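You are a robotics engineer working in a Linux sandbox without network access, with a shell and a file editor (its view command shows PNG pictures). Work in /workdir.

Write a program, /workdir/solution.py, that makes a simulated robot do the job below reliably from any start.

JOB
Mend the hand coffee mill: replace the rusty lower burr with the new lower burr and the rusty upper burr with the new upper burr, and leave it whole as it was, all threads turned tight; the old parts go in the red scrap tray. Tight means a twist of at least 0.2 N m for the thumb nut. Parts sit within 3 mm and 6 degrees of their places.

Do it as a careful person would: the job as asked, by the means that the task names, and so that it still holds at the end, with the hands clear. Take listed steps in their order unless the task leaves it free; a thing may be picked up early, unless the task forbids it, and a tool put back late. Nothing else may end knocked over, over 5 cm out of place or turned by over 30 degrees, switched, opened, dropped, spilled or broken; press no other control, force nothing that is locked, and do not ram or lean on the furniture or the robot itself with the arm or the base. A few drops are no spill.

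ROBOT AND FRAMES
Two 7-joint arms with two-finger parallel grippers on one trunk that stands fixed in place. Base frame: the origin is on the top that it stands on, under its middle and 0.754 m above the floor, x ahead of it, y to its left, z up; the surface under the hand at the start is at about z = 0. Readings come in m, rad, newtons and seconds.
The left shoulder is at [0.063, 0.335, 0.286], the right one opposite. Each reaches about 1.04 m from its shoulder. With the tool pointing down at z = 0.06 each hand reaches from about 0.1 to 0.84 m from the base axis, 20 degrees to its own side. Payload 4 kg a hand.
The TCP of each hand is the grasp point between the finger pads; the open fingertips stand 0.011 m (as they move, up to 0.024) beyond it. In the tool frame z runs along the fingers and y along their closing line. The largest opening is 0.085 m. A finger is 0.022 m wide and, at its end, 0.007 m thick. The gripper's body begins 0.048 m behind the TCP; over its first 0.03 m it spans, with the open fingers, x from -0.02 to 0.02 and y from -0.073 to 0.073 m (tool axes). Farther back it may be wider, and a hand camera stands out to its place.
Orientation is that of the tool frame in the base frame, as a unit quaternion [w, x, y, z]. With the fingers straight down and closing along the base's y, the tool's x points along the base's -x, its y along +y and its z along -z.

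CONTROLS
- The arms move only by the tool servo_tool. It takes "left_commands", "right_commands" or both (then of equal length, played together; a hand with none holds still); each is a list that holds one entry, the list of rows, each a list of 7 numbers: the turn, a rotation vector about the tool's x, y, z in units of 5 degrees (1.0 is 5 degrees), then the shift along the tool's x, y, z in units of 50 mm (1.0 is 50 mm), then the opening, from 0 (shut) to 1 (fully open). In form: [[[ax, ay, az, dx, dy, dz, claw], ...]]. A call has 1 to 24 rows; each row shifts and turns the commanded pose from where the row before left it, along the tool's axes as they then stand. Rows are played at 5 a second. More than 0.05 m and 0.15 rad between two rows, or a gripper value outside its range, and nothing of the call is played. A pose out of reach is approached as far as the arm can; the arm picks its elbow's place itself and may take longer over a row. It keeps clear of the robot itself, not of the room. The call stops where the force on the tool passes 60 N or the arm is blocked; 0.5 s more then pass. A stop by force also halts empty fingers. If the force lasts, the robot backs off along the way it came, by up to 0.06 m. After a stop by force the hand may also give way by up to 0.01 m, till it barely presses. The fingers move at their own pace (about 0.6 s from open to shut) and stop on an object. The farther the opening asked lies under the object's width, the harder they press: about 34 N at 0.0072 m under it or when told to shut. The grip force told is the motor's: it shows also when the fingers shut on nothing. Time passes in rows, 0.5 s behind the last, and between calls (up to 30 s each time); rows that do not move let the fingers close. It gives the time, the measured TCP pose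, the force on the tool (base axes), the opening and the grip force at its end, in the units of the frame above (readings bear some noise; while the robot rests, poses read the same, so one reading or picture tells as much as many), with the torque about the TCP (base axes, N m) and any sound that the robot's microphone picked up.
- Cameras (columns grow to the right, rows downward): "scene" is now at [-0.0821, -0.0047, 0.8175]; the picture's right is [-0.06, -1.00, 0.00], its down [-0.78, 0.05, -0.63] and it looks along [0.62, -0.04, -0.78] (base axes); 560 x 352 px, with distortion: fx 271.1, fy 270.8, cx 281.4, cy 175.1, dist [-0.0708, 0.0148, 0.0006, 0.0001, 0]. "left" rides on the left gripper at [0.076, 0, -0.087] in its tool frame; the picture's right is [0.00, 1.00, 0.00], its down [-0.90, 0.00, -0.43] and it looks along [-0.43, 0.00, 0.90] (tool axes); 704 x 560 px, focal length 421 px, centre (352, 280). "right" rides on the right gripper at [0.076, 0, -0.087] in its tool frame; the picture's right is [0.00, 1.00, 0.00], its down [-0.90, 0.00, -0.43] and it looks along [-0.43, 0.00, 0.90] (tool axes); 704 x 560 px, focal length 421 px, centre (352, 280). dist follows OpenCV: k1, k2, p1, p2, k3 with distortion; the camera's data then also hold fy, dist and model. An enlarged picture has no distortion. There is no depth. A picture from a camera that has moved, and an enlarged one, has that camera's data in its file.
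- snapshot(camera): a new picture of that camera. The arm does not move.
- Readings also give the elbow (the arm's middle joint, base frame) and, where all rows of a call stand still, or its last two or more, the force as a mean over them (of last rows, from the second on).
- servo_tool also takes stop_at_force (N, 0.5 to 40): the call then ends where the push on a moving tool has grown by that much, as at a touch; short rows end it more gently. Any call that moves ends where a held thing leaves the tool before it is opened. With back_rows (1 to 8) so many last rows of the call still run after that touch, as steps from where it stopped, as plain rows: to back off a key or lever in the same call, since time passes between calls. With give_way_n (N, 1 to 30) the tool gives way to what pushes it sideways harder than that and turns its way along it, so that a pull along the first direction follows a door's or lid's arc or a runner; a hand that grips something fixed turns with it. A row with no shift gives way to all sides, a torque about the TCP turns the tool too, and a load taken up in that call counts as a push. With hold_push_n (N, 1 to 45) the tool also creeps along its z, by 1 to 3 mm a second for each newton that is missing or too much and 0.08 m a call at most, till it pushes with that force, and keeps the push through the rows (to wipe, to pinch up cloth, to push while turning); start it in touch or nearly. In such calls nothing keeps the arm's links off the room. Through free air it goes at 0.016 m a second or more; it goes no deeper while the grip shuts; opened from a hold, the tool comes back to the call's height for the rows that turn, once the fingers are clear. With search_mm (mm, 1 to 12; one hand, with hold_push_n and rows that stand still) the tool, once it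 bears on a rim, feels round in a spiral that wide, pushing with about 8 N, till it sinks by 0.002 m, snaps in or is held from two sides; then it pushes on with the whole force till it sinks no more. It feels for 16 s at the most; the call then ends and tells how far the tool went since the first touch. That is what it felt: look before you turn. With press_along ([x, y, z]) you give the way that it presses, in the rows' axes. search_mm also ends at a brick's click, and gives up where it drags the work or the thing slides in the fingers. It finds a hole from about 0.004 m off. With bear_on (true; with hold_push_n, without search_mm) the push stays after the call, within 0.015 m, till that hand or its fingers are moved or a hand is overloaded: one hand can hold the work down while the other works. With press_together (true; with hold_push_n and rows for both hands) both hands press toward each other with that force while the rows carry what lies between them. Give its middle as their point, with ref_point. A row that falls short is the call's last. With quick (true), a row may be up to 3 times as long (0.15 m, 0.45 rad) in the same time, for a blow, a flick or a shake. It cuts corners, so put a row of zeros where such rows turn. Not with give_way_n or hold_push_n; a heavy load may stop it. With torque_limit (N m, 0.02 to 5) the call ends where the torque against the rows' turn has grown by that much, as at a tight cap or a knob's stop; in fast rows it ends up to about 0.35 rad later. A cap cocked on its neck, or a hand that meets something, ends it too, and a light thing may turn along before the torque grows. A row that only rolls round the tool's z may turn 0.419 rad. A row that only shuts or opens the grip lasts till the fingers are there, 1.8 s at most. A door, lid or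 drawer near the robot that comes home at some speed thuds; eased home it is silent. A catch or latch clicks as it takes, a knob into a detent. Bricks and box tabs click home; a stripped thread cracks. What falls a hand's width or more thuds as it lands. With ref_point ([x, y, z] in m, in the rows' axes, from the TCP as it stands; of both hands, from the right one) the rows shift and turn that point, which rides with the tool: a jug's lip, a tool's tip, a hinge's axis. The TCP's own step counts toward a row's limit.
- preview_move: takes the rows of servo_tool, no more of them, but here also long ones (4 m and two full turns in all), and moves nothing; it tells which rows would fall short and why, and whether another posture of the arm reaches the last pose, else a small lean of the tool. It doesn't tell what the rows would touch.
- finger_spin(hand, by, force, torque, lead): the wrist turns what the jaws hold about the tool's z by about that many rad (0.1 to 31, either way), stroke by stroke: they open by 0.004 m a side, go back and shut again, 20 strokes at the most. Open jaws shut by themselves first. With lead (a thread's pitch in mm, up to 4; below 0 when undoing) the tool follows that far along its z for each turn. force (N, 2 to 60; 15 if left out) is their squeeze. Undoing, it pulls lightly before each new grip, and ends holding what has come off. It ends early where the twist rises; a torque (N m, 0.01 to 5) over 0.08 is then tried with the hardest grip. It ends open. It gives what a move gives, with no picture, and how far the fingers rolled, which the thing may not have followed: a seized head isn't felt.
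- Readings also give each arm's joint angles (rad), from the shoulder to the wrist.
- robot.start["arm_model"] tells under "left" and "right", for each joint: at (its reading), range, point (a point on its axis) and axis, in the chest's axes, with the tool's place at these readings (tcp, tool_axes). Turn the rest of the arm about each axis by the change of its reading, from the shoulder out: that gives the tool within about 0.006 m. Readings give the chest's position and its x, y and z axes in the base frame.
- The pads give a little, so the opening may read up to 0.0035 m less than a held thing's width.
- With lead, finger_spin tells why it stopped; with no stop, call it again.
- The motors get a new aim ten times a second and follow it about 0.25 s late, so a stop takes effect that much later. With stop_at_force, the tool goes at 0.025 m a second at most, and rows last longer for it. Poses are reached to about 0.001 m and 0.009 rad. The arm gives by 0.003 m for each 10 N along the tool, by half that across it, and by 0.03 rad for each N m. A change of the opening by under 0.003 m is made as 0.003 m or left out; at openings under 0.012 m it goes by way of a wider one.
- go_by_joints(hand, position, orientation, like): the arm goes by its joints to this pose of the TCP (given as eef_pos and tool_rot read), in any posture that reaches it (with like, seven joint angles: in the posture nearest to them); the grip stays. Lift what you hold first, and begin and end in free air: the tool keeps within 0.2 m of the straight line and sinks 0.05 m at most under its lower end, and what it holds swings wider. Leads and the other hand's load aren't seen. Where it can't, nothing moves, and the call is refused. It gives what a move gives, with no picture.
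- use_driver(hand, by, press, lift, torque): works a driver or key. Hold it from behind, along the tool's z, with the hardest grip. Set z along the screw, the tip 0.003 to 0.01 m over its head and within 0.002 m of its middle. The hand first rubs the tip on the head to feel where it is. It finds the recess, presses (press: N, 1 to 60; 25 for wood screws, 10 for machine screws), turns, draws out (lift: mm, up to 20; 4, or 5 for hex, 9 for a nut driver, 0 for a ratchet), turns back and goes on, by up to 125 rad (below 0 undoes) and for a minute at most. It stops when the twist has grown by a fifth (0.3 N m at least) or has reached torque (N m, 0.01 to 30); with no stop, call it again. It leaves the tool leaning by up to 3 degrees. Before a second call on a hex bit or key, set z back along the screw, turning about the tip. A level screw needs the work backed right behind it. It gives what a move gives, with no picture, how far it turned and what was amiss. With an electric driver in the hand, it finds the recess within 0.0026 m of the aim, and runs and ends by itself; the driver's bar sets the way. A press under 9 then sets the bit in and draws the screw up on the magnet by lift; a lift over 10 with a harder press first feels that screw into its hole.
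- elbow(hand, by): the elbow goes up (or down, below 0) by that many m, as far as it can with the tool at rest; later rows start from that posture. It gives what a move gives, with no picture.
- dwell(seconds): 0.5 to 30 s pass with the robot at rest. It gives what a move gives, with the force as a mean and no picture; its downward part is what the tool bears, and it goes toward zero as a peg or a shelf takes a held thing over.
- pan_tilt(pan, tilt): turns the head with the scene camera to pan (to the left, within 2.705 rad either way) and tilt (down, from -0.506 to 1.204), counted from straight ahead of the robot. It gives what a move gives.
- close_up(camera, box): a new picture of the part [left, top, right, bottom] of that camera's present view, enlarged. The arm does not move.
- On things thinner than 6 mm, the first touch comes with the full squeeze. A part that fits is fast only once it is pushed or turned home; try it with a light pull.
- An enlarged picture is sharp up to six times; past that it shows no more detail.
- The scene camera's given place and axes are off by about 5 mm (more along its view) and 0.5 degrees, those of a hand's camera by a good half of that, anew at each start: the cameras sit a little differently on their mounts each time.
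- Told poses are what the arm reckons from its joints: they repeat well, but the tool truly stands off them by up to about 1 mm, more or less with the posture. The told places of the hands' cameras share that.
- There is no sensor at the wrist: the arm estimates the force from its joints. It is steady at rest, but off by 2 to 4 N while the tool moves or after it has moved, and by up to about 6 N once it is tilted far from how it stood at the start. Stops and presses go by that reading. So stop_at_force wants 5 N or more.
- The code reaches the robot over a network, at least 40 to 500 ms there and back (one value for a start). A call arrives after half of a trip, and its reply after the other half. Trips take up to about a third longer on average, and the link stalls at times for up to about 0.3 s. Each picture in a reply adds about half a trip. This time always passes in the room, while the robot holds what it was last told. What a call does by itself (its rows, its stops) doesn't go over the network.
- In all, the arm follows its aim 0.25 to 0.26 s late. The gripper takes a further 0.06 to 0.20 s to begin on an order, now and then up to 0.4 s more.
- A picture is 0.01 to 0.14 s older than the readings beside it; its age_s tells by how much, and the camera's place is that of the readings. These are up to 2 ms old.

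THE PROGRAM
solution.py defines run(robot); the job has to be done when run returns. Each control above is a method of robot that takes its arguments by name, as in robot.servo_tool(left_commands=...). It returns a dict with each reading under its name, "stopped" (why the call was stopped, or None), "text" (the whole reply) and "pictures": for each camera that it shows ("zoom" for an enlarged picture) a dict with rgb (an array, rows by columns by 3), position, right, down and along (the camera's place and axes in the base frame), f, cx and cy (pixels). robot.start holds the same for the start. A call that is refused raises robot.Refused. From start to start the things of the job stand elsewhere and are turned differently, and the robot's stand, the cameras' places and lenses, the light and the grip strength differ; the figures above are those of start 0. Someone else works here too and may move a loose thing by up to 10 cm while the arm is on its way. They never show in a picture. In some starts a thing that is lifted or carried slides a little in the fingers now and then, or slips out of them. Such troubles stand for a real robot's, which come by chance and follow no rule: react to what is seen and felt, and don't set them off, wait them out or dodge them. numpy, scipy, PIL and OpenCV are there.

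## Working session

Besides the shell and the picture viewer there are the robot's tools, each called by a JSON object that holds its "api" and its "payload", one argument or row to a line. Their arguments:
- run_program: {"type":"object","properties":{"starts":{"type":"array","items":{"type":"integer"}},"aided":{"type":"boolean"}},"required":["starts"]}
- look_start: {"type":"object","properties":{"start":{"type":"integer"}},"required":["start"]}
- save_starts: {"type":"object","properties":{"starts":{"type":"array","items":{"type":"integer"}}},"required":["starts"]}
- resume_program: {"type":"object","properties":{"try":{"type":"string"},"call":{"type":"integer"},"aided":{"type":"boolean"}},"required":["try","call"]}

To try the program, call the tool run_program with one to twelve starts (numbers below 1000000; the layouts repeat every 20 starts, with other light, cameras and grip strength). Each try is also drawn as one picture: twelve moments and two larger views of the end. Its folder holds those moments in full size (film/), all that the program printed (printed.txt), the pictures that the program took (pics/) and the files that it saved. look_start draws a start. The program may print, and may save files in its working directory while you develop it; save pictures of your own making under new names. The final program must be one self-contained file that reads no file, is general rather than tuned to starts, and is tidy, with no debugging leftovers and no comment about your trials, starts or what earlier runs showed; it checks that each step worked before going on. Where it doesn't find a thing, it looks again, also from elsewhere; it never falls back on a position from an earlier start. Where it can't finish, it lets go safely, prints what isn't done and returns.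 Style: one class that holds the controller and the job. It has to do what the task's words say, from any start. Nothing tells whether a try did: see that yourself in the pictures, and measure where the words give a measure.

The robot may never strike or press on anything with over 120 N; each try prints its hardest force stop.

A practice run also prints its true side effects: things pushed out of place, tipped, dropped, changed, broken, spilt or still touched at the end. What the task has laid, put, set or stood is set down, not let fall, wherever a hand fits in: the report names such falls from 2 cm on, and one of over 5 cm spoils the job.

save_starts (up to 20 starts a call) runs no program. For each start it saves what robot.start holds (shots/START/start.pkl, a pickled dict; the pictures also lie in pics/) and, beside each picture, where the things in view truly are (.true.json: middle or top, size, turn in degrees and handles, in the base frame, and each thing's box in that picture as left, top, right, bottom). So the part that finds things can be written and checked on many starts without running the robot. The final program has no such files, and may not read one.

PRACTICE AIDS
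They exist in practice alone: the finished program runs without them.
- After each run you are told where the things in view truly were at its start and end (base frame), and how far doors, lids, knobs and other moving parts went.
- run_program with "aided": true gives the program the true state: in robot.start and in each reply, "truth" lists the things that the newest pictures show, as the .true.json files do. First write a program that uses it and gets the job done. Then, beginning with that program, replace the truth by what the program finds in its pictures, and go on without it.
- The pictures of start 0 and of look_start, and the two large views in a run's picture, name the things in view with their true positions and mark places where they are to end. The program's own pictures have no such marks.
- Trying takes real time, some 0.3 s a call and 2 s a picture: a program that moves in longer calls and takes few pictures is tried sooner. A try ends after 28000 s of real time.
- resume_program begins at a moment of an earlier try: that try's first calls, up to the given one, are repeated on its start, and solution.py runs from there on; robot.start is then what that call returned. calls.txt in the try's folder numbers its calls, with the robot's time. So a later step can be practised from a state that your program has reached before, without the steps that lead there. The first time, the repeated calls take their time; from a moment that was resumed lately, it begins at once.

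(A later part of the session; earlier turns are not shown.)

```bash
cd /workdir/dev && sed -n 330,680p core.py
```

```text
    def view_of(self, hand, picture):
        told = shift(*picture["position"])
        axes = np.column_stack([picture[key] for key in ("right", "down", "along")])
        told[:3, :3] = Rotation.from_matrix(axes).as_matrix()
        image = np.log(cv2.GaussianBlur(np.float32(picture["rgb"]), (0, 0), 0.7) + 10)
        return SimpleNamespace(
            hand=hand, image=image, told=told, tool=self.tool(hand), opening=self.width(hand),
            focus=picture["f"], centre=np.array([picture["cx"], picture["cy"]]) - 0.5,
            load=self.bulk(self.held.name) if self.held else None)

    def camera(self, view):
        return view.told @ self.camera_error[view.hand]

    def project(self, view, points):
        local = apply(inv(self.camera(view)), points)
        return view.centre + view.focus * local[..., :2] / np.maximum(local[..., 2:], 0.01)

    @staticmethod
    def sample(image, pixels):
        x, y = np.float32(pixels[..., 0]), np.float32(pixels[..., 1])
        return cv2.remap(image, x, y, cv2.INTER_LINEAR, borderMode=cv2.BORDER_REPLICATE)

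    def snapshot(self, hand):
        return self.view_of(hand, self.robot.snapshot(camera=hand)["pictures"][hand])

    def camera_mount(self, hand):
        return inv(self.first_view[hand].tool) @ self.first_view[hand].told

    def viewpoint(self, hand, target, heading, tilt, distance):
        """The tool pose from which the camera looks at the target."""
        tool = attitude(heading, tilt)
        return shift(*target - apply(tool @ self.camera_mount(hand), distance * UP)) @ tool

    def close_up(self, hand, points, margin=0.014):
        """An enlarged picture that takes in the points."""
        now = SimpleNamespace(**vars(self.first_view[hand]))
        now.told = self.tool(hand) @ self.camera_mount(hand)
        size = np.array(now.image.shape[1::-1])
        pixels = np.clip(self.project(now, points), 0, size)
        low, high = pixels.min(0), pixels.max(0)
        border = margin * now.focus / norm(points.mean(0) - now.told[:3, 3])
        half = size / 2 * np.clip(((high - low + 2 * border) / size).max(), 0.2, 0.9)
        middle = np.clip((low + high) / 2, half, size - half)
        box = [int(round(v)) for v in (*middle - half, *middle + half)]
        picture = self.robot.close_up(camera=hand, box=box)["pictures"]["zoom"]
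        self.last_view = self.view_of(hand, picture)
        return self.last_view

    def in_sight(self, view, points):
        """Which points lie in the picture and are not hidden by the fingers or their load."""
        pixels = self.project(view, points)
        inside = ((pixels > 4) & (pixels < np.array(view.image.shape[1::-1]) - 5)).all(1)
        if view.load is not None:
            inside &= Delaunay(self.project(view, view.load)).find_simplex(pixels) < 0
        eye = (inv(view.tool) @ self.camera(view))[:3, 3]
        rays = apply(inv(view.tool), points)[:, None] - eye + 1e-9
        low, high = (corners[:6] - eye for corners in self.hand_boxes(view.opening))
        a, b = (low - 0.001) / rays, (high + 0.001) / rays
        enter, leave = np.minimum(a, b).max(2), np.maximum(a, b).min(2)
        return inside & ~((enter < leave) & (enter < 1) & (leave > 0)).any(1)

    def edges_near(self, view, kind, pose, band):
        """Look across each visible edge point for the four strongest picture edges.

        Gives how each point moves across its edge with the pose, and the
        distances (in m at the thing) and strengths of those picture edges.
        """
        points = apply(pose, kind.edges[:, 0])
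        tangents, facing = (kind.edges[:, k] @ pose[:3, :3].T for k in (1, 2))
        eye = self.camera(view)[:3, 3]
        seen = self.in_sight(view, points) & (((eye - points) * facing).sum(1) > 0.005)
        if seen.sum() < 12:
            return np.zeros((0, 6)), np.zeros((0, 4)), np.zeros((0, 4)), np.zeros(0)
        points, tangents = points[seen], tangents[seen]
        pixel = apply(inv(self.camera(view)), points)[:, 2].mean() / view.focus
        pixels = self.project(view, points)
        along = self.project(view, points + 1e-4 * tangents) - pixels
        along /= norm(along, axis=1, keepdims=True)
        across = along[:, ::-1] * [1, -1]
        motions = [*np.eye(3), *(np.cross(np.radians(a), points - pose[:3, 3]) for a in np.eye(3))]
        slopes = np.column_stack([
            ((self.project(view, points + 1e-4 * m) - pixels) * across).sum(1) for m in motions])
        span = int(band / pixel) + 5
        scan = pixels[:, None] + np.arange(-span, span + 1)[:, None] * across[:, None]
        profile = np.mean([self.sample(view.image, scan + k * along[:, None])
                           for k in (-3, -1.5, 0, 1.5, 3)], axis=0)
        change = norm(gaussian_filter1d(profile, 0.8, axis=1, order=1), axis=2)
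        before, here, after = change[:, :-2], change[:, 1:-1], change[:, 2:]
        peaks = np.where((here > before) & (here >= after), here, 0)
        fine = np.clip((after - before) / (2 * (2 * here - before - after) + 1e-9), -0.5, 0.5)
        best = np.argsort(-peaks, axis=1)[:, :4]
        offsets = best + 1 - span + np.take_along_axis(fine, best, 1)
        height = np.take_along_axis(peaks, best, 1)
        strength = height ** 2 / (height ** 2 + max(0.015, 3 * np.percentile(change, 30)) ** 2)
        slack = np.full(len(points), max(0.9 * pixel, 0.3 * MM))
        return slopes * 1e4 * pixel, offsets * pixel, strength, slack

    def fit(self, views, kind, guess, slide=0.005, rise=0.0003, lean=0.2, spin=0.0):
        """Fit a shape to pictures, within the given doubt about its pose.

        Gives the pose and the share of its edges that the pictures bear out.
        """
        doubt = np.array([slide, slide, rise, lean, lean, spin])
        random = np.random.default_rng(0)
        total, pose = np.zeros(6), guess
        for band in (1.6 * slide, 0.5 * slide, 0.15 * slide):
            found = [self.edges_near(view, kind, pose, max(band, MM)) for view in views]
            slopes, offsets, strength, slack = (np.concatenate(part) for part in zip(*found))
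            if len(slopes) < 20:
                return guess, 0.0
            slack = np.maximum(slack, 0.06 * band)[:, None]
            slopes, offsets = slopes * doubt / slack, offsets / slack
            odds = strength.ravel().astype(float) ** 2 + 1e-9
            draws = random.choice(odds.size, (400, 5), p=odds / odds.sum())
            steps = self.solve(slopes[draws // 4], offsets.ravel()[draws], 1.0, total)
            steps[0] = 0
            for keep in (20, 10, 5, 3, 1, 1):
                misses = offsets - (steps @ slopes.T)[:, :, None]
                match = strength * np.exp(-misses ** 2 / 2)
                merit = match.max(2).mean(1) - 0.006 * ((total + steps) ** 2).sum(1)
                match = match[np.argsort(-merit)[:keep]]
                targets = offsets[np.arange(len(offsets)), match.argmax(2)]
                steps = self.solve(slopes[None], targets, 0.3 * match.max(2)[:, :, None], total)
            total = total + steps[0]
            pose = nudge(guess, (total * doubt)[:3], (total * doubt)[3:])
        return pose, float(match.max(2).mean())

    @staticmethod
    def solve(slopes, targets, weights, so_far):
        """Many weighted least-squares steps at once, each drawn toward the first guess."""
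        weighted = np.swapaxes(slopes * weights, 1, 2)
        return np.linalg.solve(weighted @ slopes + np.eye(6),
                               weighted @ targets[:, :, None] - so_far[:, None])[:, :, 0]

    @staticmethod
    def colour_mask(view, colour):
        red, green, blue = np.moveaxis(view.image, 2, 0)
        grey = np.abs(red - blue) < 0.3
        light = green - np.percentile(green, 65)
        return np.float32({
            "steel": grey & (light > -0.5), "iron": grey & (light < -0.25),
            "brass": (green - blue > 0.55) & (red - green < 0.5),
            "rust": (red - green > 0.27) & (np.abs(green - blue - 0.4) < 0.17) & (light < -0.2),
            "red": (red - green > 0.55) & (green - blue < 0.2)}[colour])

    def spots(self, view, kind, level, count=4):
        """Poses at that level where the picture has a patch of the shape's colour and size."""
        mask = self.colour_mask(view, kind.colour)
        rows, columns = np.nonzero(mask[::3, ::3])
        camera = self.camera(view)
        pixels = (3 * np.column_stack([columns, rows]) - view.centre) / view.focus
        rays = np.column_stack([pixels, np.ones(len(rows))]) @ camera[:3, :3].T
        rays = rays[rays[:, 2] < -0.4][:30000]
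        if not len(rays):
            return []
        depth = (level + kind.face[0, 2] - camera[2, 3]) / rays[:, 2:]
        anchors = camera[:3, 3] + depth * rays
        around = self.surroundings(kind)
        found = []
        for yaw in kind.yaws:
            face, rim = apply(turn(z=yaw), kind.face), apply(turn(z=yaw), around)
            places = anchors - face[0]
            inner, outer = (self.sample(mask, self.project(view, places[:, None] + p)).mean(1)
                            for p in (face, rim))
            merit = inner - 0.7 * outer
            for _ in range(count):
                best = places[merit.argmax()]
                if merit.max() > 0.42:
                    tied = (merit > merit.max() - 0.03) & (norm(places - best, axis=1) < 0.015)
                    found.append((merit.max(), shift(*places[tied].mean(0)) @ turn(z=yaw)))
                merit[norm(places - best, axis=1) < 0.03] = 0
        return [pose for _, pose in sorted(found, key=lambda item: -item[0])[:count]]

    @staticmethod
    def surroundings(kind):
        """Points a little outside the outline of a shape."""
        outward = ring(1, 0, 16, wall=1)[:, 2]
        return kind.bulk[(kind.bulk @ outward.T).argmax(0)] + 0.008 * outward

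    def teeth(self, view, pose):
        """How strongly the top of a burr shows its 24 teeth."""
        points = np.array([ring(r, 12.3, 240)[:, 0] for r in np.arange(18, 26.5, 0.25)])
        light = self.sample(view.image[:, :, 1], self.project(view, apply(pose, points))).mean(0)
        fine, coarse = (gaussian_filter1d(light, blur, mode="wrap") for blur in (0.8, 4))
        return float(np.median(np.ptp((fine - coarse).reshape(24, 10), axis=1)))

    def coloured(self, view, kind, pose):
        """The share of a shape's visible face that has its colour."""
        face = apply(pose, kind.face)
        pixels = self.project(view, face[self.in_sight(view, face)])
        mask = self.colour_mask(view, kind.colour)
        return self.sample(mask, pixels[None]).mean() if len(pixels) else 0.0

    # ------------------------------------------------------ where things are

    def bulk(self, name):
        return apply(self.pose[name], SHAPES[name].bulk)

    def things_at(self, place):
        return [name for name in self.pose if self.place[name] == place]

    def landmark(self):
        """The part by which the mill is best measured as it now stands."""
        return next(name for name in ("hopper", "housing", "base") if self.place[name] == "mill")

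    def seat(self, name):
        """Where a part sits on the mill."""
        height = SHAPES[name].seat + (self.nut_gap if name == "thumb nut" else 0)
        return shift(*self.pose["base"][:3, 3] + height * UP)

    def beyond_board(self, points, inset=0.0):
        """Level vectors from the board's edge, moved inward by the inset, out to the points."""
        local = apply(inv(self.board), points)[..., :2]
        half = BOARD_HALF - inset
        return (local - np.clip(local, -half, half)) @ self.board[:2, :2].T

    def over_tray(self, name, pose):
        if name == "tray" or "tray" not in self.pose:
            return False
        return (np.abs((inv(self.pose["tray"]) @ pose)[:2, 3]) < (0.056, 0.026)).all()

    def resting_poses(self, name, guess):
        """How a thing can lie about there: on the board, beside it or leaning on its edge."""
        spot, upright = shift(*guess[:2, 3]), turn(z=yaw_of(guess))
        if self.over_tray(name, guess):
            return [shift(z=self.pose["tray"][2, 3] + TRAY_FLOOR) @ spot @ upright]
        doubt, foot, poses = 0.01, SHAPES[name].foot, []
        out = self.beyond_board(guess[:3, 3], doubt)
        gap = norm(out) - doubt
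        if gap < doubt:
            poses.append(shift(z=BOARD_TOP))
        if gap > foot - doubt:
            poses.append(shift())
        if -doubt < gap < foot + doubt:
            lean = np.arctan(BOARD_TOP / (0.95 * foot + np.clip(gap, 0, foot)))
            axis = np.cross(UP, [*out / norm(out), 0])
            poses.append(shift(z=foot * np.sin(lean)) @ turn(*np.degrees(lean) * axis))
        return [spot @ pose @ upright for pose in poses]

    def note(self, name, pose, place):
        """Record a measured pose. What sits on the mill or in the tray moves with it."""
        self.place[name] = place
        if place == "mill":
            axis = (self.pose["base"] if name in ("crank", "thumb nut") else pose)[:2, 3].copy()
            self.pose[name] = self.seat(name) @ turn(z=yaw_of(pose))
            for part in self.things_at("mill"):
                self.pose[part][:2, 3] = axis
            return
        for part in self.things_at(name):
            self.pose[part] = shift(*(pose - self.pose[name])[:3, 3]) @ self.pose[part]
        self.pose[name] = pose
        if self.over_tray(name, pose):
            self.place[name] = "tray"

    def note_release(self):
        """The held part now lies under where it left the fingers."""
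        name, self.held = self.held.name, None
        pose = self.pose[name]
        if norm((pose - self.seat(name))[:2, 3]) < 0.008:
            self.note(name, self.seat(name) @ turn(z=yaw_of(pose)), "mill")
        else:
            self.note(name, self.resting_poses(name, pose)[0], "bench")

    # --------------------------------------------------------------- finding

    def recognise(self, hand, name, guess, place):
        """Take a close look at the guessed pose and note the thing if it is about there."""
        kind = SHAPES[name]
        view = self.close_up(hand, apply(guess, kind.edges[:, 0]))
        poses = [guess] if place == "mill" else self.resting_poses(name, guess)
        spin = 4.0 if len(kind.yaws) > 1 else 0.0
        fits = [self.fit([view], kind, p, 0.007, self.height_doubt, 0.2 + lean_of(p) / 8, spin)
                for p in poses]
        pose, support = max(fits, key=lambda fit: fit[1])
        if support < 0.45 or (place == "bench" and self.coloured(view, kind, pose) < 0.4):
            return False
        if name.startswith("new") and place == "bench":
            if (self.teeth(view, pose) > 0.007) != (kind is LOWER_BURR):
                return False
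        self.note(name, pose, "mill" if place == "mill" else "bench")
        return True

    def pick_out(self, view, name, within=np.inf):
        """Find a thing in a picture of the bench, among the patches that are nothing else."""
        kind = SHAPES[name]
        place = "mill" if name == self.landmark() else "bench"
        level = BOARD_TOP + (kind.seat if place == "mill" else 0)
        for guess in self.spots(view, kind, level):
            near = norm((guess - self.pose.get(name, guess))[:2, 3]) < within
            if self.board is not None:
                near &= norm(self.beyond_board(guess[:3, 3])) < 0.1
            if near and self.recognise(view.hand, name, guess, place):
                return True
        return False

    def review(self, view):
        """Catch up with loose things in the picture that are no longer where they were."""
        for name in self.things_at("bench"):
            kind, pose = SHAPES[name], self.pose[name]
            visible = self.in_sight(view, apply(pose, kind.face)).mean() > 0.6
            if visible and self.coloured(view, kind, pose) < 0.5:
                self.pick_out(view, name, within=0.14)

    def search(self, hand, *names):
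        """Look down on the bench from one place after another till one of the things shows."""
        for x, y, heading in ((0.45, 0.12, 0), (0.5, 0.42, -90), (0.5, 0.1, -90), (0.62, 0.2, 0)):
            target = np.array([x, y * SIDE[hand], 0])
            self.travel(hand, self.viewpoint(hand, target, heading * SIDE[hand], 25, 0.52))
            view = self.snapshot(hand)
            if any(self.pick_out(view, name) for name in names):
                return view
        raise RuntimeError(f"the {names[0]} is nowhere to be seen")

    def find(self, hand, name, lookout):
        """Measure a thing from the lookout, which moves with it; search if it is not there."""
        for _ in range(4):
            if name in self.pose:
                before = self.pose[name].copy()
                self.travel(hand, lookout())
                if self.recognise(hand, name, before, self.place[name]):
                    if norm((self.pose[name] - before)[:3, 3]) < 0.008:
                        return
                    continue
                if self.pick_out(self.snapshot(hand), name):
                    continue
            self.search(hand, name, *([self.landmark()] if self.place[name] == "mill" else []))
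        raise RuntimeError(f"the {name} could not be measured")

    def calibrate(self, hand, attitudes):
        """Learn how the camera sits on the hand by measuring the hopper from several sides."""
        slopes, places = [], []
        for heading, tilt in attitudes:
            self.find(hand, "hopper", lambda: self.viewpoint(
                hand, self.bulk("hopper").mean(0), heading, tilt, 0.2 + 0.0007 * tilt))
            view = self.last_view
            pose, _ = self.fit([view], HOPPER, self.pose["hopper"], rise=0.01)
            rim = apply(pose, HOPPER.face).mean(0)
            axes, ray = view.told[:3, :3], apply(inv(view.told), rim)
            slopes.append(np.column_stack([
                -axes, axes @ np.cross(np.eye(3), np.radians(ray)), np.eye(3)[:, :2]]))
            places.append(rim - (BOARD_TOP + HOPPER.seat + HOPPER.face[0, 2]) * UP)
        doubt = np.array([0.003] * 3 + [0.3] * 3 + [10.0] * 2)
        system = np.vstack([*slopes, np.diag(0.0005 / doubt)])
        error = np.linalg.lstsq(system, np.concatenate([*places, np.zeros(8)]), rcond=None)[0]
        self.camera_error[hand] = shift(*error[:3]) @ turn(*error[3:6])
        self.note("hopper", shift(*error[6:]), "mill")

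    def best_turned(self, views, kind, pose, yaws, slide):
        """The best fit of a shape whose yaw is not known."""
        fits = [self.fit(views, kind, pose @ turn(z=yaw), slide, spin=5.0) for yaw in yaws]
        pose, support = max(fits, key=lambda fit: fit[1])
```

```bash
cd /workdir/dev && sed -n 680,1000p core.py; cat tail.py mk.sh lg.sh ed.py
```

```text
        pose, support = max(fits, key=lambda fit: fit[1])
        if support < 0.3:
            raise RuntimeError("the mill and its board could not be made out")
        return pose

    def measure_crank(self, hand):
        """The yaw of the crank under the thumb nut."""
        seat = self.seat("crank")
        self.travel(hand, self.viewpoint(hand, seat[:3, 3], HEADING[hand], 25, 0.26))
        view = self.close_up(hand, apply(seat, ring(60, 12)[:, 0]))
        return yaw_of(self.best_turned([view], CRANK_ARM, seat, range(0, 360, 4), 0.0015))

    def survey(self):
        """Find the mill, calibrate both cameras on it, and find all else on the bench."""
        views = []
        self.height_doubt = 0.005
        for hand, attitudes in (
                ("left", ((0, 50), (30, 0), (-90, 0), (-90, 50))),
                ("right", ((-70, 0), (160, 0), (45, 0), (70, 50)))):
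            self.stand_by(OTHER[hand])
            views.append(self.search(hand, "hopper"))
            self.calibrate(hand, attitudes)
        self.height_doubt = 0.0008
        self.board = self.best_turned(views, BOARD, self.seat("base"), range(-20, 21, 5), 0.03)
        self.crank_yaw = self.measure_crank("right")
        self.note("crank", turn(z=self.crank_yaw), "mill")
        for name in ("new lower burr", "new upper burr"):
            self.search("right", name)

    # -------------------------------------------------------------- planning

    def obstacles(self, name):
        """Points of all other things, and a fence round the unseen space before the trunk."""
        near = apply(self.board, BOARD.bulk)[:, 0].min() - 0.08
        y, z = np.meshgrid(np.arange(-0.26, 0.27, 0.04), np.arange(0, 0.29, 0.04))
        fence = np.column_stack([np.full(y.size, near), y.ravel(), z.ravel()])
        return np.vstack([fence, *(self.bulk(other) for other in self.pose if other != name)])

    def clearance(self, tool, opening, obstacles):
        """Room round the hand; less than none where it would dip into board or table."""
        low, high = self.hand_boxes(opening)
        local = apply(inv(tool), obstacles)[:, None]
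        room = norm(np.maximum(np.maximum(low - local, local - high), 0), axis=2).min()
        grid = np.stack(np.meshgrid(*[np.linspace(0, 1, 4)] * 3), -1).reshape(-1, 1, 3)
        points = apply(tool, low + grid * (high - low))
        ground = BOARD_TOP * (norm(self.beyond_board(points), axis=-1) < 0.003)
        return min(room, 0.015) + 3 * min((points[..., 2] - ground).min(), 0)

    def best_grip(self, hand, name):
        """The tool pose that takes a part, from the side where the hand has most room."""
        kind, pose = SHAPES[name], self.pose[name]
        if kind is CRANK:
            return pose @ kind.grip
        pose = pose @ turn(z=-yaw_of(pose))
        if self.place[name] != "bench":
            return pose @ turn(z=HEADING[hand]) @ kind.grip
        obstacles = self.obstacles(name)

        def merit(heading):
            room = self.clearance(pose @ turn(z=heading) @ kind.grip, kind.opening, obstacles)
            return room - 0.00002 * abs(heading - HEADING[hand])
        return pose @ turn(z=max(range(-110, 111, 5), key=merit)) @ kind.grip

    def hover(self, hand, name):
        """The pose over a part from which it is measured and then taken."""
        grip = self.best_grip(hand, name)
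        lowest = self.safe_height() if self.place[name] == "mill" else 0
        return shift(z=max(0.06, lowest - grip[2, 3])) @ grip

    def destination(self, hand, name, goal):
        """The pose in which a part is to be put down."""
        kind = SHAPES[name]
        upright = turn(z=self.crank_yaw if kind is CRANK else HEADING[hand])
        if goal == "mill":
            return self.seat(name) @ upright @ turn(y=kind.sag)
        if goal == "tray":
            tray = self.pose["tray"]
            tray = tray @ turn(z=180 * (abs(wrap(yaw_of(tray) - HEADING[hand])) > 90))
            taken = sum((inv(tray) @ self.pose[part])[0, 3] for part in self.things_at("tray"))
            return tray @ shift(-0.034 if taken > 0 else 0.034, 0, TRAY_FLOOR + 0.006) @ turn(y=13)
        obstacles = self.obstacles(name)
        plan = cKDTree(obstacles[:, :2])
        wish = self.pose["base"][:3, 3] + (-0.1, kind.aside * SIDE[hand], 0)

        def merit(pose):
            outline = apply(pose, kind.bulk)
            return (min(plan.query(outline[:, :2])[0].min(), 0.022)
                    + self.clearance(pose @ kind.grip, kind.opening, obstacles[::3])
                    - 2 * norm(self.beyond_board(outline, 0.008), axis=1).max()
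                    - 0.05 * norm(pose[:3, 3] - wish))
        spots = [shift(*wish + (x, y, 0)) @ upright
                 for x in np.arange(-0.02, 0.21, 0.02) for y in np.arange(-0.16, 0.17, 0.02)]
        filled = [Delaunay(self.bulk(other)[:, :2]) for other in self.pose if other != name]
        return max((spot for spot in spots
                    if all(area.find_simplex(spot[:2, 3]) < 0 for area in filled)), key=merit)

    def carrying(self, pose):
        """The tool pose that brings the held part into that pose."""
        return pose @ inv(self.held.pose)

    def stand_off(self, pose):
        """The pose from which the camera sees a destination past the held part."""
        tool = self.carrying(pose @ shift(-SHAPES[self.held.name].back))
        return shift(z=self.safe_height() - tool[2, 3]) @ tool

    # -------------------------------------------------------------- handling

    def close_in(self, hand, name):
        """Bring the open fingers down round a part."""
        grip = self.best_grip(hand, name)
        drop = (self.hover(hand, name) - grip)[2, 3] - 0.015
        self.travel(hand, shift(z=drop) @ grip)
        self.feel(hand, (grip - self.aim[hand])[2, 3], [drop - 0.008])
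        if (self.tool(hand) - grip)[2, 3] > 0.004:
            raise RuntimeError(f"the fingers met something above the {name}")
        return grip

    def grip(self, hand, name):
        self.fingers(hand, 0.0)
        if abs(self.width(hand) - SHAPES[name].width) > 0.003:
            raise RuntimeError(f"the fingers did not close on the {name}")

    def take(self, hand, name):
        grip = self.close_in(hand, name)
        if self.place[name] == "mill" and name == "thumb nut":
            self.unscrew(hand)
            grip = self.tool(hand)
        else:
            self.grip(hand, name)
        x, _, z = (inv(self.tool(hand)) @ grip)[:3, 3]
        pose = shift(x, 0, z) @ inv(SHAPES[name].grip)
        self.held = SimpleNamespace(hand=hand, name=name, pose=pose)
        self.place[name] = "hand"
        self.follow_held(hand)
        self.lift(hand)

    def lift(self, hand):
        """Raise the held part off the bench, or up and off the shaft."""
        name = self.held.name
        on_shaft = norm((self.pose[name] - self.seat(name))[:2, 3]) < 0.015
        rise = SHAFT_TOP + 0.008 - self.pose[name][2, 3] if on_shaft else 0.03
        if rise > 0 and not self.feel(hand, rise, force=16):
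            self.let_go(hand)
            raise RuntimeError(f"the {name} caught on something")

    def let_go(self, hand, room=None):
        kind = SHAPES[self.held.name]
        self.note_release()
        self.fingers(hand, kind.opening if room is None else self.width(hand) + room)

    def measure_hold(self, hand):
        """See how the part really sits in the fingers."""
        name = self.held.name
        view = self.close_up(hand, self.bulk(name))
        view.load = None
        for slide, lean in ((0.002, 1.5), (0.008, 10.0)):
            pose, support = self.fit([view], SHAPES[name], self.pose[name], slide, slide / 2, lean)
            if support > 0.55:
                self.held.pose = inv(view.tool) @ pose
                self.pose[name] = pose
                return

    def lower(self, hand, level, ledges=()):
        """Lower the held part until it bears; tell whether it got down to the level."""
        name = self.held.name
        height = self.pose[name][2, 3]
        self.feel(hand, level - 0.003 - height, [z - height for z in (level, *ledges)], force=6)
        return self.pose[name][2, 3] < level + 0.004

    def set_down(self, hand, pose, room=None):
        self.travel(hand, shift(z=0.05) @ self.carrying(pose))
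        if not self.lower(hand, pose[2, 3]):
            raise RuntimeError(f"something is in the way of the {self.held.name}")
        self.let_go(hand, room)
        self.move(hand, shift(z=0.04) @ self.aim[hand])

    def thread_on(self, hand, pose):
        """Lower the held part over the shaft onto its seat, feeling for the way where it catches."""
        self.travel(hand, shift(z=SHAFT_TOP + 0.012 - pose[2, 3]) @ self.carrying(pose))
        for _ in range(4):
            if self.lower(hand, pose[2, 3], (SHAFT_TOP, SHAFT_SHOULDER, pose[2, 3] + 0.008)):
                self.let_go(hand)
                return
            down = self.aim[hand][:3, :3].T @ -UP
            self.play(hand, [self.aim[hand]] * 3,
                      hold_push_n=6, search_mm=4, press_along=down.tolist())
            self.aim[hand] = self.tool(hand)
        raise RuntimeError(f"the {self.held.name} did not go onto its seat")

    def put(self, hand, name, goal):
        def lookout():
            return self.stand_off(self.destination(hand, name, goal))
        if goal == "bench":
            self.travel(hand, lookout())
            self.review(self.snapshot(hand))
        else:
            self.find(hand, "tray" if goal == "tray" else self.landmark(), lookout)
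        self.measure_hold(hand)
        pose = self.destination(hand, name, goal)
        if goal == "mill":
            self.thread_on(hand, pose)
        else:
            self.set_down(hand, pose, room=0.005 if goal == "tray" else None)

    # --------------------------------------------------------- the thumb nut

    def stroke(self, hand, start, end, **options):
        """Take a new grip on the nut at one heading and turn it to the other."""
        self.fingers(hand, NUT.opening)
        self.roll(hand, self.heading(hand, self.aim[hand]) - start)
        self.grip(hand, "thumb nut")
        free = self.roll(hand, start - end, THREAD_PITCH, **options)
        self.nut_gap += THREAD_PITCH * (self.heading(hand, self.tool(hand)) - start) / 360
        self.nut_gap = float(np.clip(self.nut_gap, 0, THREAD_LENGTH))
        return free

    def unscrew(self, hand):
        """Undo the nut until a light pull lifts it."""
        for _ in range(12):
            self.stroke(hand, *STROKE)
            before = self.aim[hand]
            if self.nut_gap == THREAD_LENGTH:
                if self.feel(hand, 0.006, [0.003]):
                    return
                self.move(hand, before)
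        raise RuntimeError("the thumb nut does not come off")

    def twist(self, hand):
        """Wind up the wrist against the nut; give the twist that the nut bore."""
        for _ in range(8):
            self.roll(hand, 1.5)
            loaded = self.robot.dwell(seconds=0.5)[hand + "_wrist_torque"][2]
            if loaded < -1.5 * TIGHT:
                break
        self.aim[hand] = self.aim[hand] @ turn(z=turn_of(inv(self.aim[hand]) @ self.tool(hand))[2])
        self.fingers(hand, NUT.opening)
        return self.robot.dwell(seconds=0.5)[hand + "_wrist_torque"][2] - loaded

    def tighten(self, hand):
        """Screw the nut down its thread and turn it tight."""
        self.close_in(hand, "thumb nut")
        for _ in range(12):
            if not self.stroke(hand, *STROKE[::-1], torque_limit=0.3) and self.twist(hand) > TIGHT:
                return
        raise RuntimeError("the thumb nut does not get tight")

    # --------------------------------------------------------------- the job

    def in_place(self, name, goal):
        askew = name == "crank" and abs(wrap(yaw_of(self.pose[name]) - self.crank_yaw)) > 3
        return self.place[name] == goal and not (askew and goal == "mill")

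    def back_off(self, hand):
        """After a mishap, take the hand straight up from whatever it was doing."""
        if self.held:
            self.lift(hand)
            return
        if self.opening[hand] == 0 and self.width(hand) > 0.002:
            self.fingers(hand, self.width(hand) + 0.01)
        self.feel(hand, 0.04, force=16)

    def bring(self, hand, name, goal):
        """Get a part to the mill, the tray or the bench, and see that it is there."""
        self.stand_by(OTHER[hand])
        if hand == "left" and "tray" not in self.pose:
            self.search(hand, "tray")
        trouble = None
        for _ in range(ATTEMPTS):
            try:
                if trouble:
                    trouble = None
                    self.back_off(hand)
                if not self.held:
                    self.opening[hand] = SHAPES[name].opening
                    self.find(hand, name, lambda: self.hover(hand, name))
                    if self.in_place(name, goal):
                        return
                    self.take(hand, name)
                self.put(hand, name, goal)
            except RuntimeError as error:
                trouble = error
                print(f"Trying again: {error}.")
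        raise RuntimeError(f"the {name} could not be brought to the {goal}")

    def mend(self):
        self.survey()
        for step in STEPS:
            self.bring(*step)
        self.tighten("right")
        self.stand_by("right")


def run(robot):
    MillMender(robot).mend()


# ======================= development logging =======================
import time as _time, traceback as _tb, pickle as _pk, sys as _sys
np.set_printoptions(precision=1, suppress=True, linewidth=250)


_print, _log = print, open("log.txt", "w")


def print(*a):
    _print(*a, file=_log, flush=True)
    if not str(a[0]).startswith((" ", "STEP", "CALIB")):
        _print(" ".join(map(str, a))[-260:])


class Proxy:
    def __init__(s, r):
        s.r, s.start, s.Refused, s.n, s.truth, s.t0 = r, r.start, r.Refused, 0, {}, _time.time()

    def __getattr__(s, k):
        def call(**kw):
            o = getattr(s.r, k)(**kw); s.n += 1
            if k in ("snapshot", "close_up"):
                s.truth = {t["name"]: t for t in o.get("truth") or []}
            if k == "dwell":
                print(f"  [{s.n}] dwell F", o["right_contact_force"], "T", o["right_wrist_torque"])
            return o
        return call


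TRUE = {"base": "coffee mill base", "housing": "burr housing", "hopper": "bean hopper", "crank": "mill crank", "tray": "red scrap tray"}


def P(p):
    return f"{p[:3, 3] * 1000} lean {lean_of(p):.1f} yaw {yaw_of(p):.1f}"


class Dev(MillMender):
    def true(s, name):
        t = s.robot.truth.get(TRUE.get(name, name)) or next((v for k, v in s.robot.truth.items() if name in k), None)
        return f" TRUE {t.get('centre')} {t.get('foot_top_z')} yaw {t.get('yaw')} tilt {t.get('tilt')}" if t else ""

    def play(s, hand, poses, **o):
        try:
            return super().play(hand, poses, **o)
        finally:
            s.log(hand, poses[-1])

    def swing(s, hand, goal):
        try:
            return super().swing(hand, goal)
        finally:
            s.log(hand, goal)

    def log(s, hand, goal):
        l, t = s.reading, s.tool(hand)
        f = _sys._getframe(2)
        print(f"  [{s.robot.n}] t{l.get('time')} rt{int(_time.time() - s.robot.t0)} {hand[0]} {f.f_back.f_code.co_name}.{f.f_code.co_name}", t[:3, 3] * 1000, f"h{s.heading(hand, t):.1f}", "e", (t - goal)[:3, 3] * 1000,
              turn_of(t @ inv(goal)), "F", l[hand + "_contact_force"], "Tz", l[hand + "_wrist_torque"][2], "w", l[hand + "_gripper_width"], "j", np.array(l[hand + "_joint angles"]), "el", np.array(l[hand + "_elbow"]) * 100,
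              [x[:150] for x in l["text"].split("\n") if not x.startswith(("left_", "right_", "chest", "head", "time", "left j", "right j"))] or "")

    def view_of(s, hand, picture):
        v = super().view_of(hand, picture)
        v.n = s.robot.n
        VIEWS[v.n] = {k: x for k, x in vars(v).items() if k != "image"}
        VIEWS[v.n]["truth"] = s.robot.truth
        return v

    def fit(s, views, kind, guess, *a, **k):
        pose, sup = super().fit(views, kind, guess, *a, **k)
        name = next((n for n, x in SHAPES.items() if x is kind), "board")
        FITS.append(([v.n for v in views], name, guess.copy(), a, k, pose.copy(), sup, dict(s.camera_error), views[0].load is None))
        if name != "board":
            extra = f" col {s.coloured(views[0], kind, pose):.2f}" + (f" teeth {s.teeth(views[0], pose):.4f}" if "burr" in name else "")
            print(f" FIT [{views[0].n}] {name} sup {sup:.2f}{extra} {P(pose)} moved {(pose - guess)[:3, 3] * 1000}" + s.true(name))
        return pose, sup

    def best_turned(s, views, kind, *a):
        n = len(FITS); p = super().best_turned(views, kind, *a)
        print(" TURNED", FITS[-1][1], P(p), sorted({(round(f[6], 2), round(yaw_of(f[5]))) for f in FITS[n:]})[::-1][:5])
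        return p

    def calibrate(s, hand, *a):
        super().calibrate(hand, *a)
        e = s.camera_error[hand]
        print("CALIB", hand, e[:3, 3] * 1000, np.round(turn_of(e), 2).tolist(), "mill", P(s.pose["base"]), s.true("hopper"))

    def bring(s, *a):
        print("STEP", a, "call", s.robot.n, "cpu", round(_time.process_time()))
        STATES[s.robot.n] = _pk.dumps({k: v for k, v in vars(s).items() if k not in ("robot", "reading", "first_view", "last_view")})
        return super().bring(*a)


VIEWS, FITS, STATES = {}, [], {}


def run(robot):
    m = Dev(Proxy(robot))
    try:
        MODE
    except Exception:
        print("ABORT", _tb.format_exc())
    _pk.dump((VIEWS, FITS, STATES), open("log.pkl", "wb"))
#!/bin/bash
# mk.sh 'statement'
cd /workdir; python3 - "$1" <<'X'
import sys
open('solution.py','w').write(open('dev/core.py').read()+open('dev/tail.py').read().replace('MODE',sys.argv[1]))
X
python3 -m py_compile solution.py; python3 -m pyflakes dev/core.py 2>/dev/null
#!/bin/bash
# lg.sh run from to : compact log between call numbers
python3 - "$@" <<'X'
import sys,re
a,b=int(sys.argv[2]),int(sys.argv[3]); n=0
for l in open(f'/workdir/runs/{sys.argv[1]}/log.txt'):
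    m=re.search(r'\[(\d+)\]',l)
    if m: n=int(m.group(1))
    if a<=n<=b:
        l=re.sub(r' j \[.*?\] el \[.*?\]','',l); l=re.sub(r' rt\d+','',l); l=re.sub(r' +',' ',l).replace('[ ','[').replace(', ',',')
        l=re.sub(r'stopped in row (\d+) \(\w+ hand\): ',r'STOP\1 ',l); l=re.sub(r'; the commanded.*','',l).replace('the force on the tool changed by as much as was asked','force')
        print(l.strip()[:230])
X
class Ed:
    def __init__(s,f='/workdir/dev/core.py'): s.f=f; s.s=open(f).read()
    def rep(s,old,new):
        assert s.s.count(old)==1,(s.s.count(old),old)
        s.s=s.s.replace(old,new)
    def between(s,x,y,new):
        assert s.s.count(x)==1,(s.s.count(x),x)
        i=s.s.index(x); j=s.s.index(y,i); s.s=s.s[:i]+new+s.s[j:]
    def save(s): open(s.f,'w').write(s.s)
```

```bash
cd /workdir && ls runs | tail -12; grep -n "STEP\|CALIB" runs/012_start0/log.txt | cut -c1-250; cat runs/012_start0/printed.txt | tail -50; ls runs/012_start0
```

```text
008_start0
010_start0
010_start1
010_start14
010_start19
011_start0
011_start1
011_start19
012_start0
012_start1
012_start14
012_start19
18:CALIB left [-1.9  0.2  2.5] [0.04, -0.02, 0.0] mill [504.7  19.4  12. ] lean 0.0 yaw -0.0  TRUE [0.505, 0.02, 0.191] [0.164, 0.218] yaw 90.0 tilt 0
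37:CALIB right [ 2.4 -0.6  3.5] [0.08, 0.14, -0.01] mill [504.1  20.3  12. ] lean 0.0 yaw -0.0  TRUE [0.505, 0.02, 0.191] [0.164, 0.218] yaw 90.0 tilt 0
45:STEP ('right', 'thumb nut', 'bench') call 49 cpu 4
81:STEP ('right', 'crank', 'bench') call 86 cpu 4
98:STEP ('left', 'hopper', 'bench') call 103 cpu 5
119:STEP ('left', 'housing', 'bench') call 131 cpu 6
137:STEP ('left', 'rusty upper burr', 'tray') call 152 cpu 6
156:STEP ('left', 'rusty lower burr', 'tray') call 172 cpu 7
175:STEP ('right', 'new lower burr', 'mill') call 192 cpu 7
195:STEP ('right', 'new upper burr', 'mill') call 213 cpu 7
213:STEP ('left', 'housing', 'mill') call 232 cpu 8
232:STEP ('left', 'hopper', 'mill') call 252 cpu 9
250:STEP ('right', 'crank', 'mill') call 271 cpu 9
270:STEP ('right', 'thumb nut', 'mill') call 293 cpu 9
end()
    ~~~~~~^^
  File "solution.py", line 968, in mend
    self.tighten("right")
    ~~~~~~~~~~~~^^^^^^^^^
  File "solution.py", line 924, in tighten
    raise RuntimeError("the thumb nut does not get tight")
RuntimeError: the thumb nut does not get tight

calls.txt
film
film.png
log.pkl
log.txt
pics
printed.txt
solution.py
```

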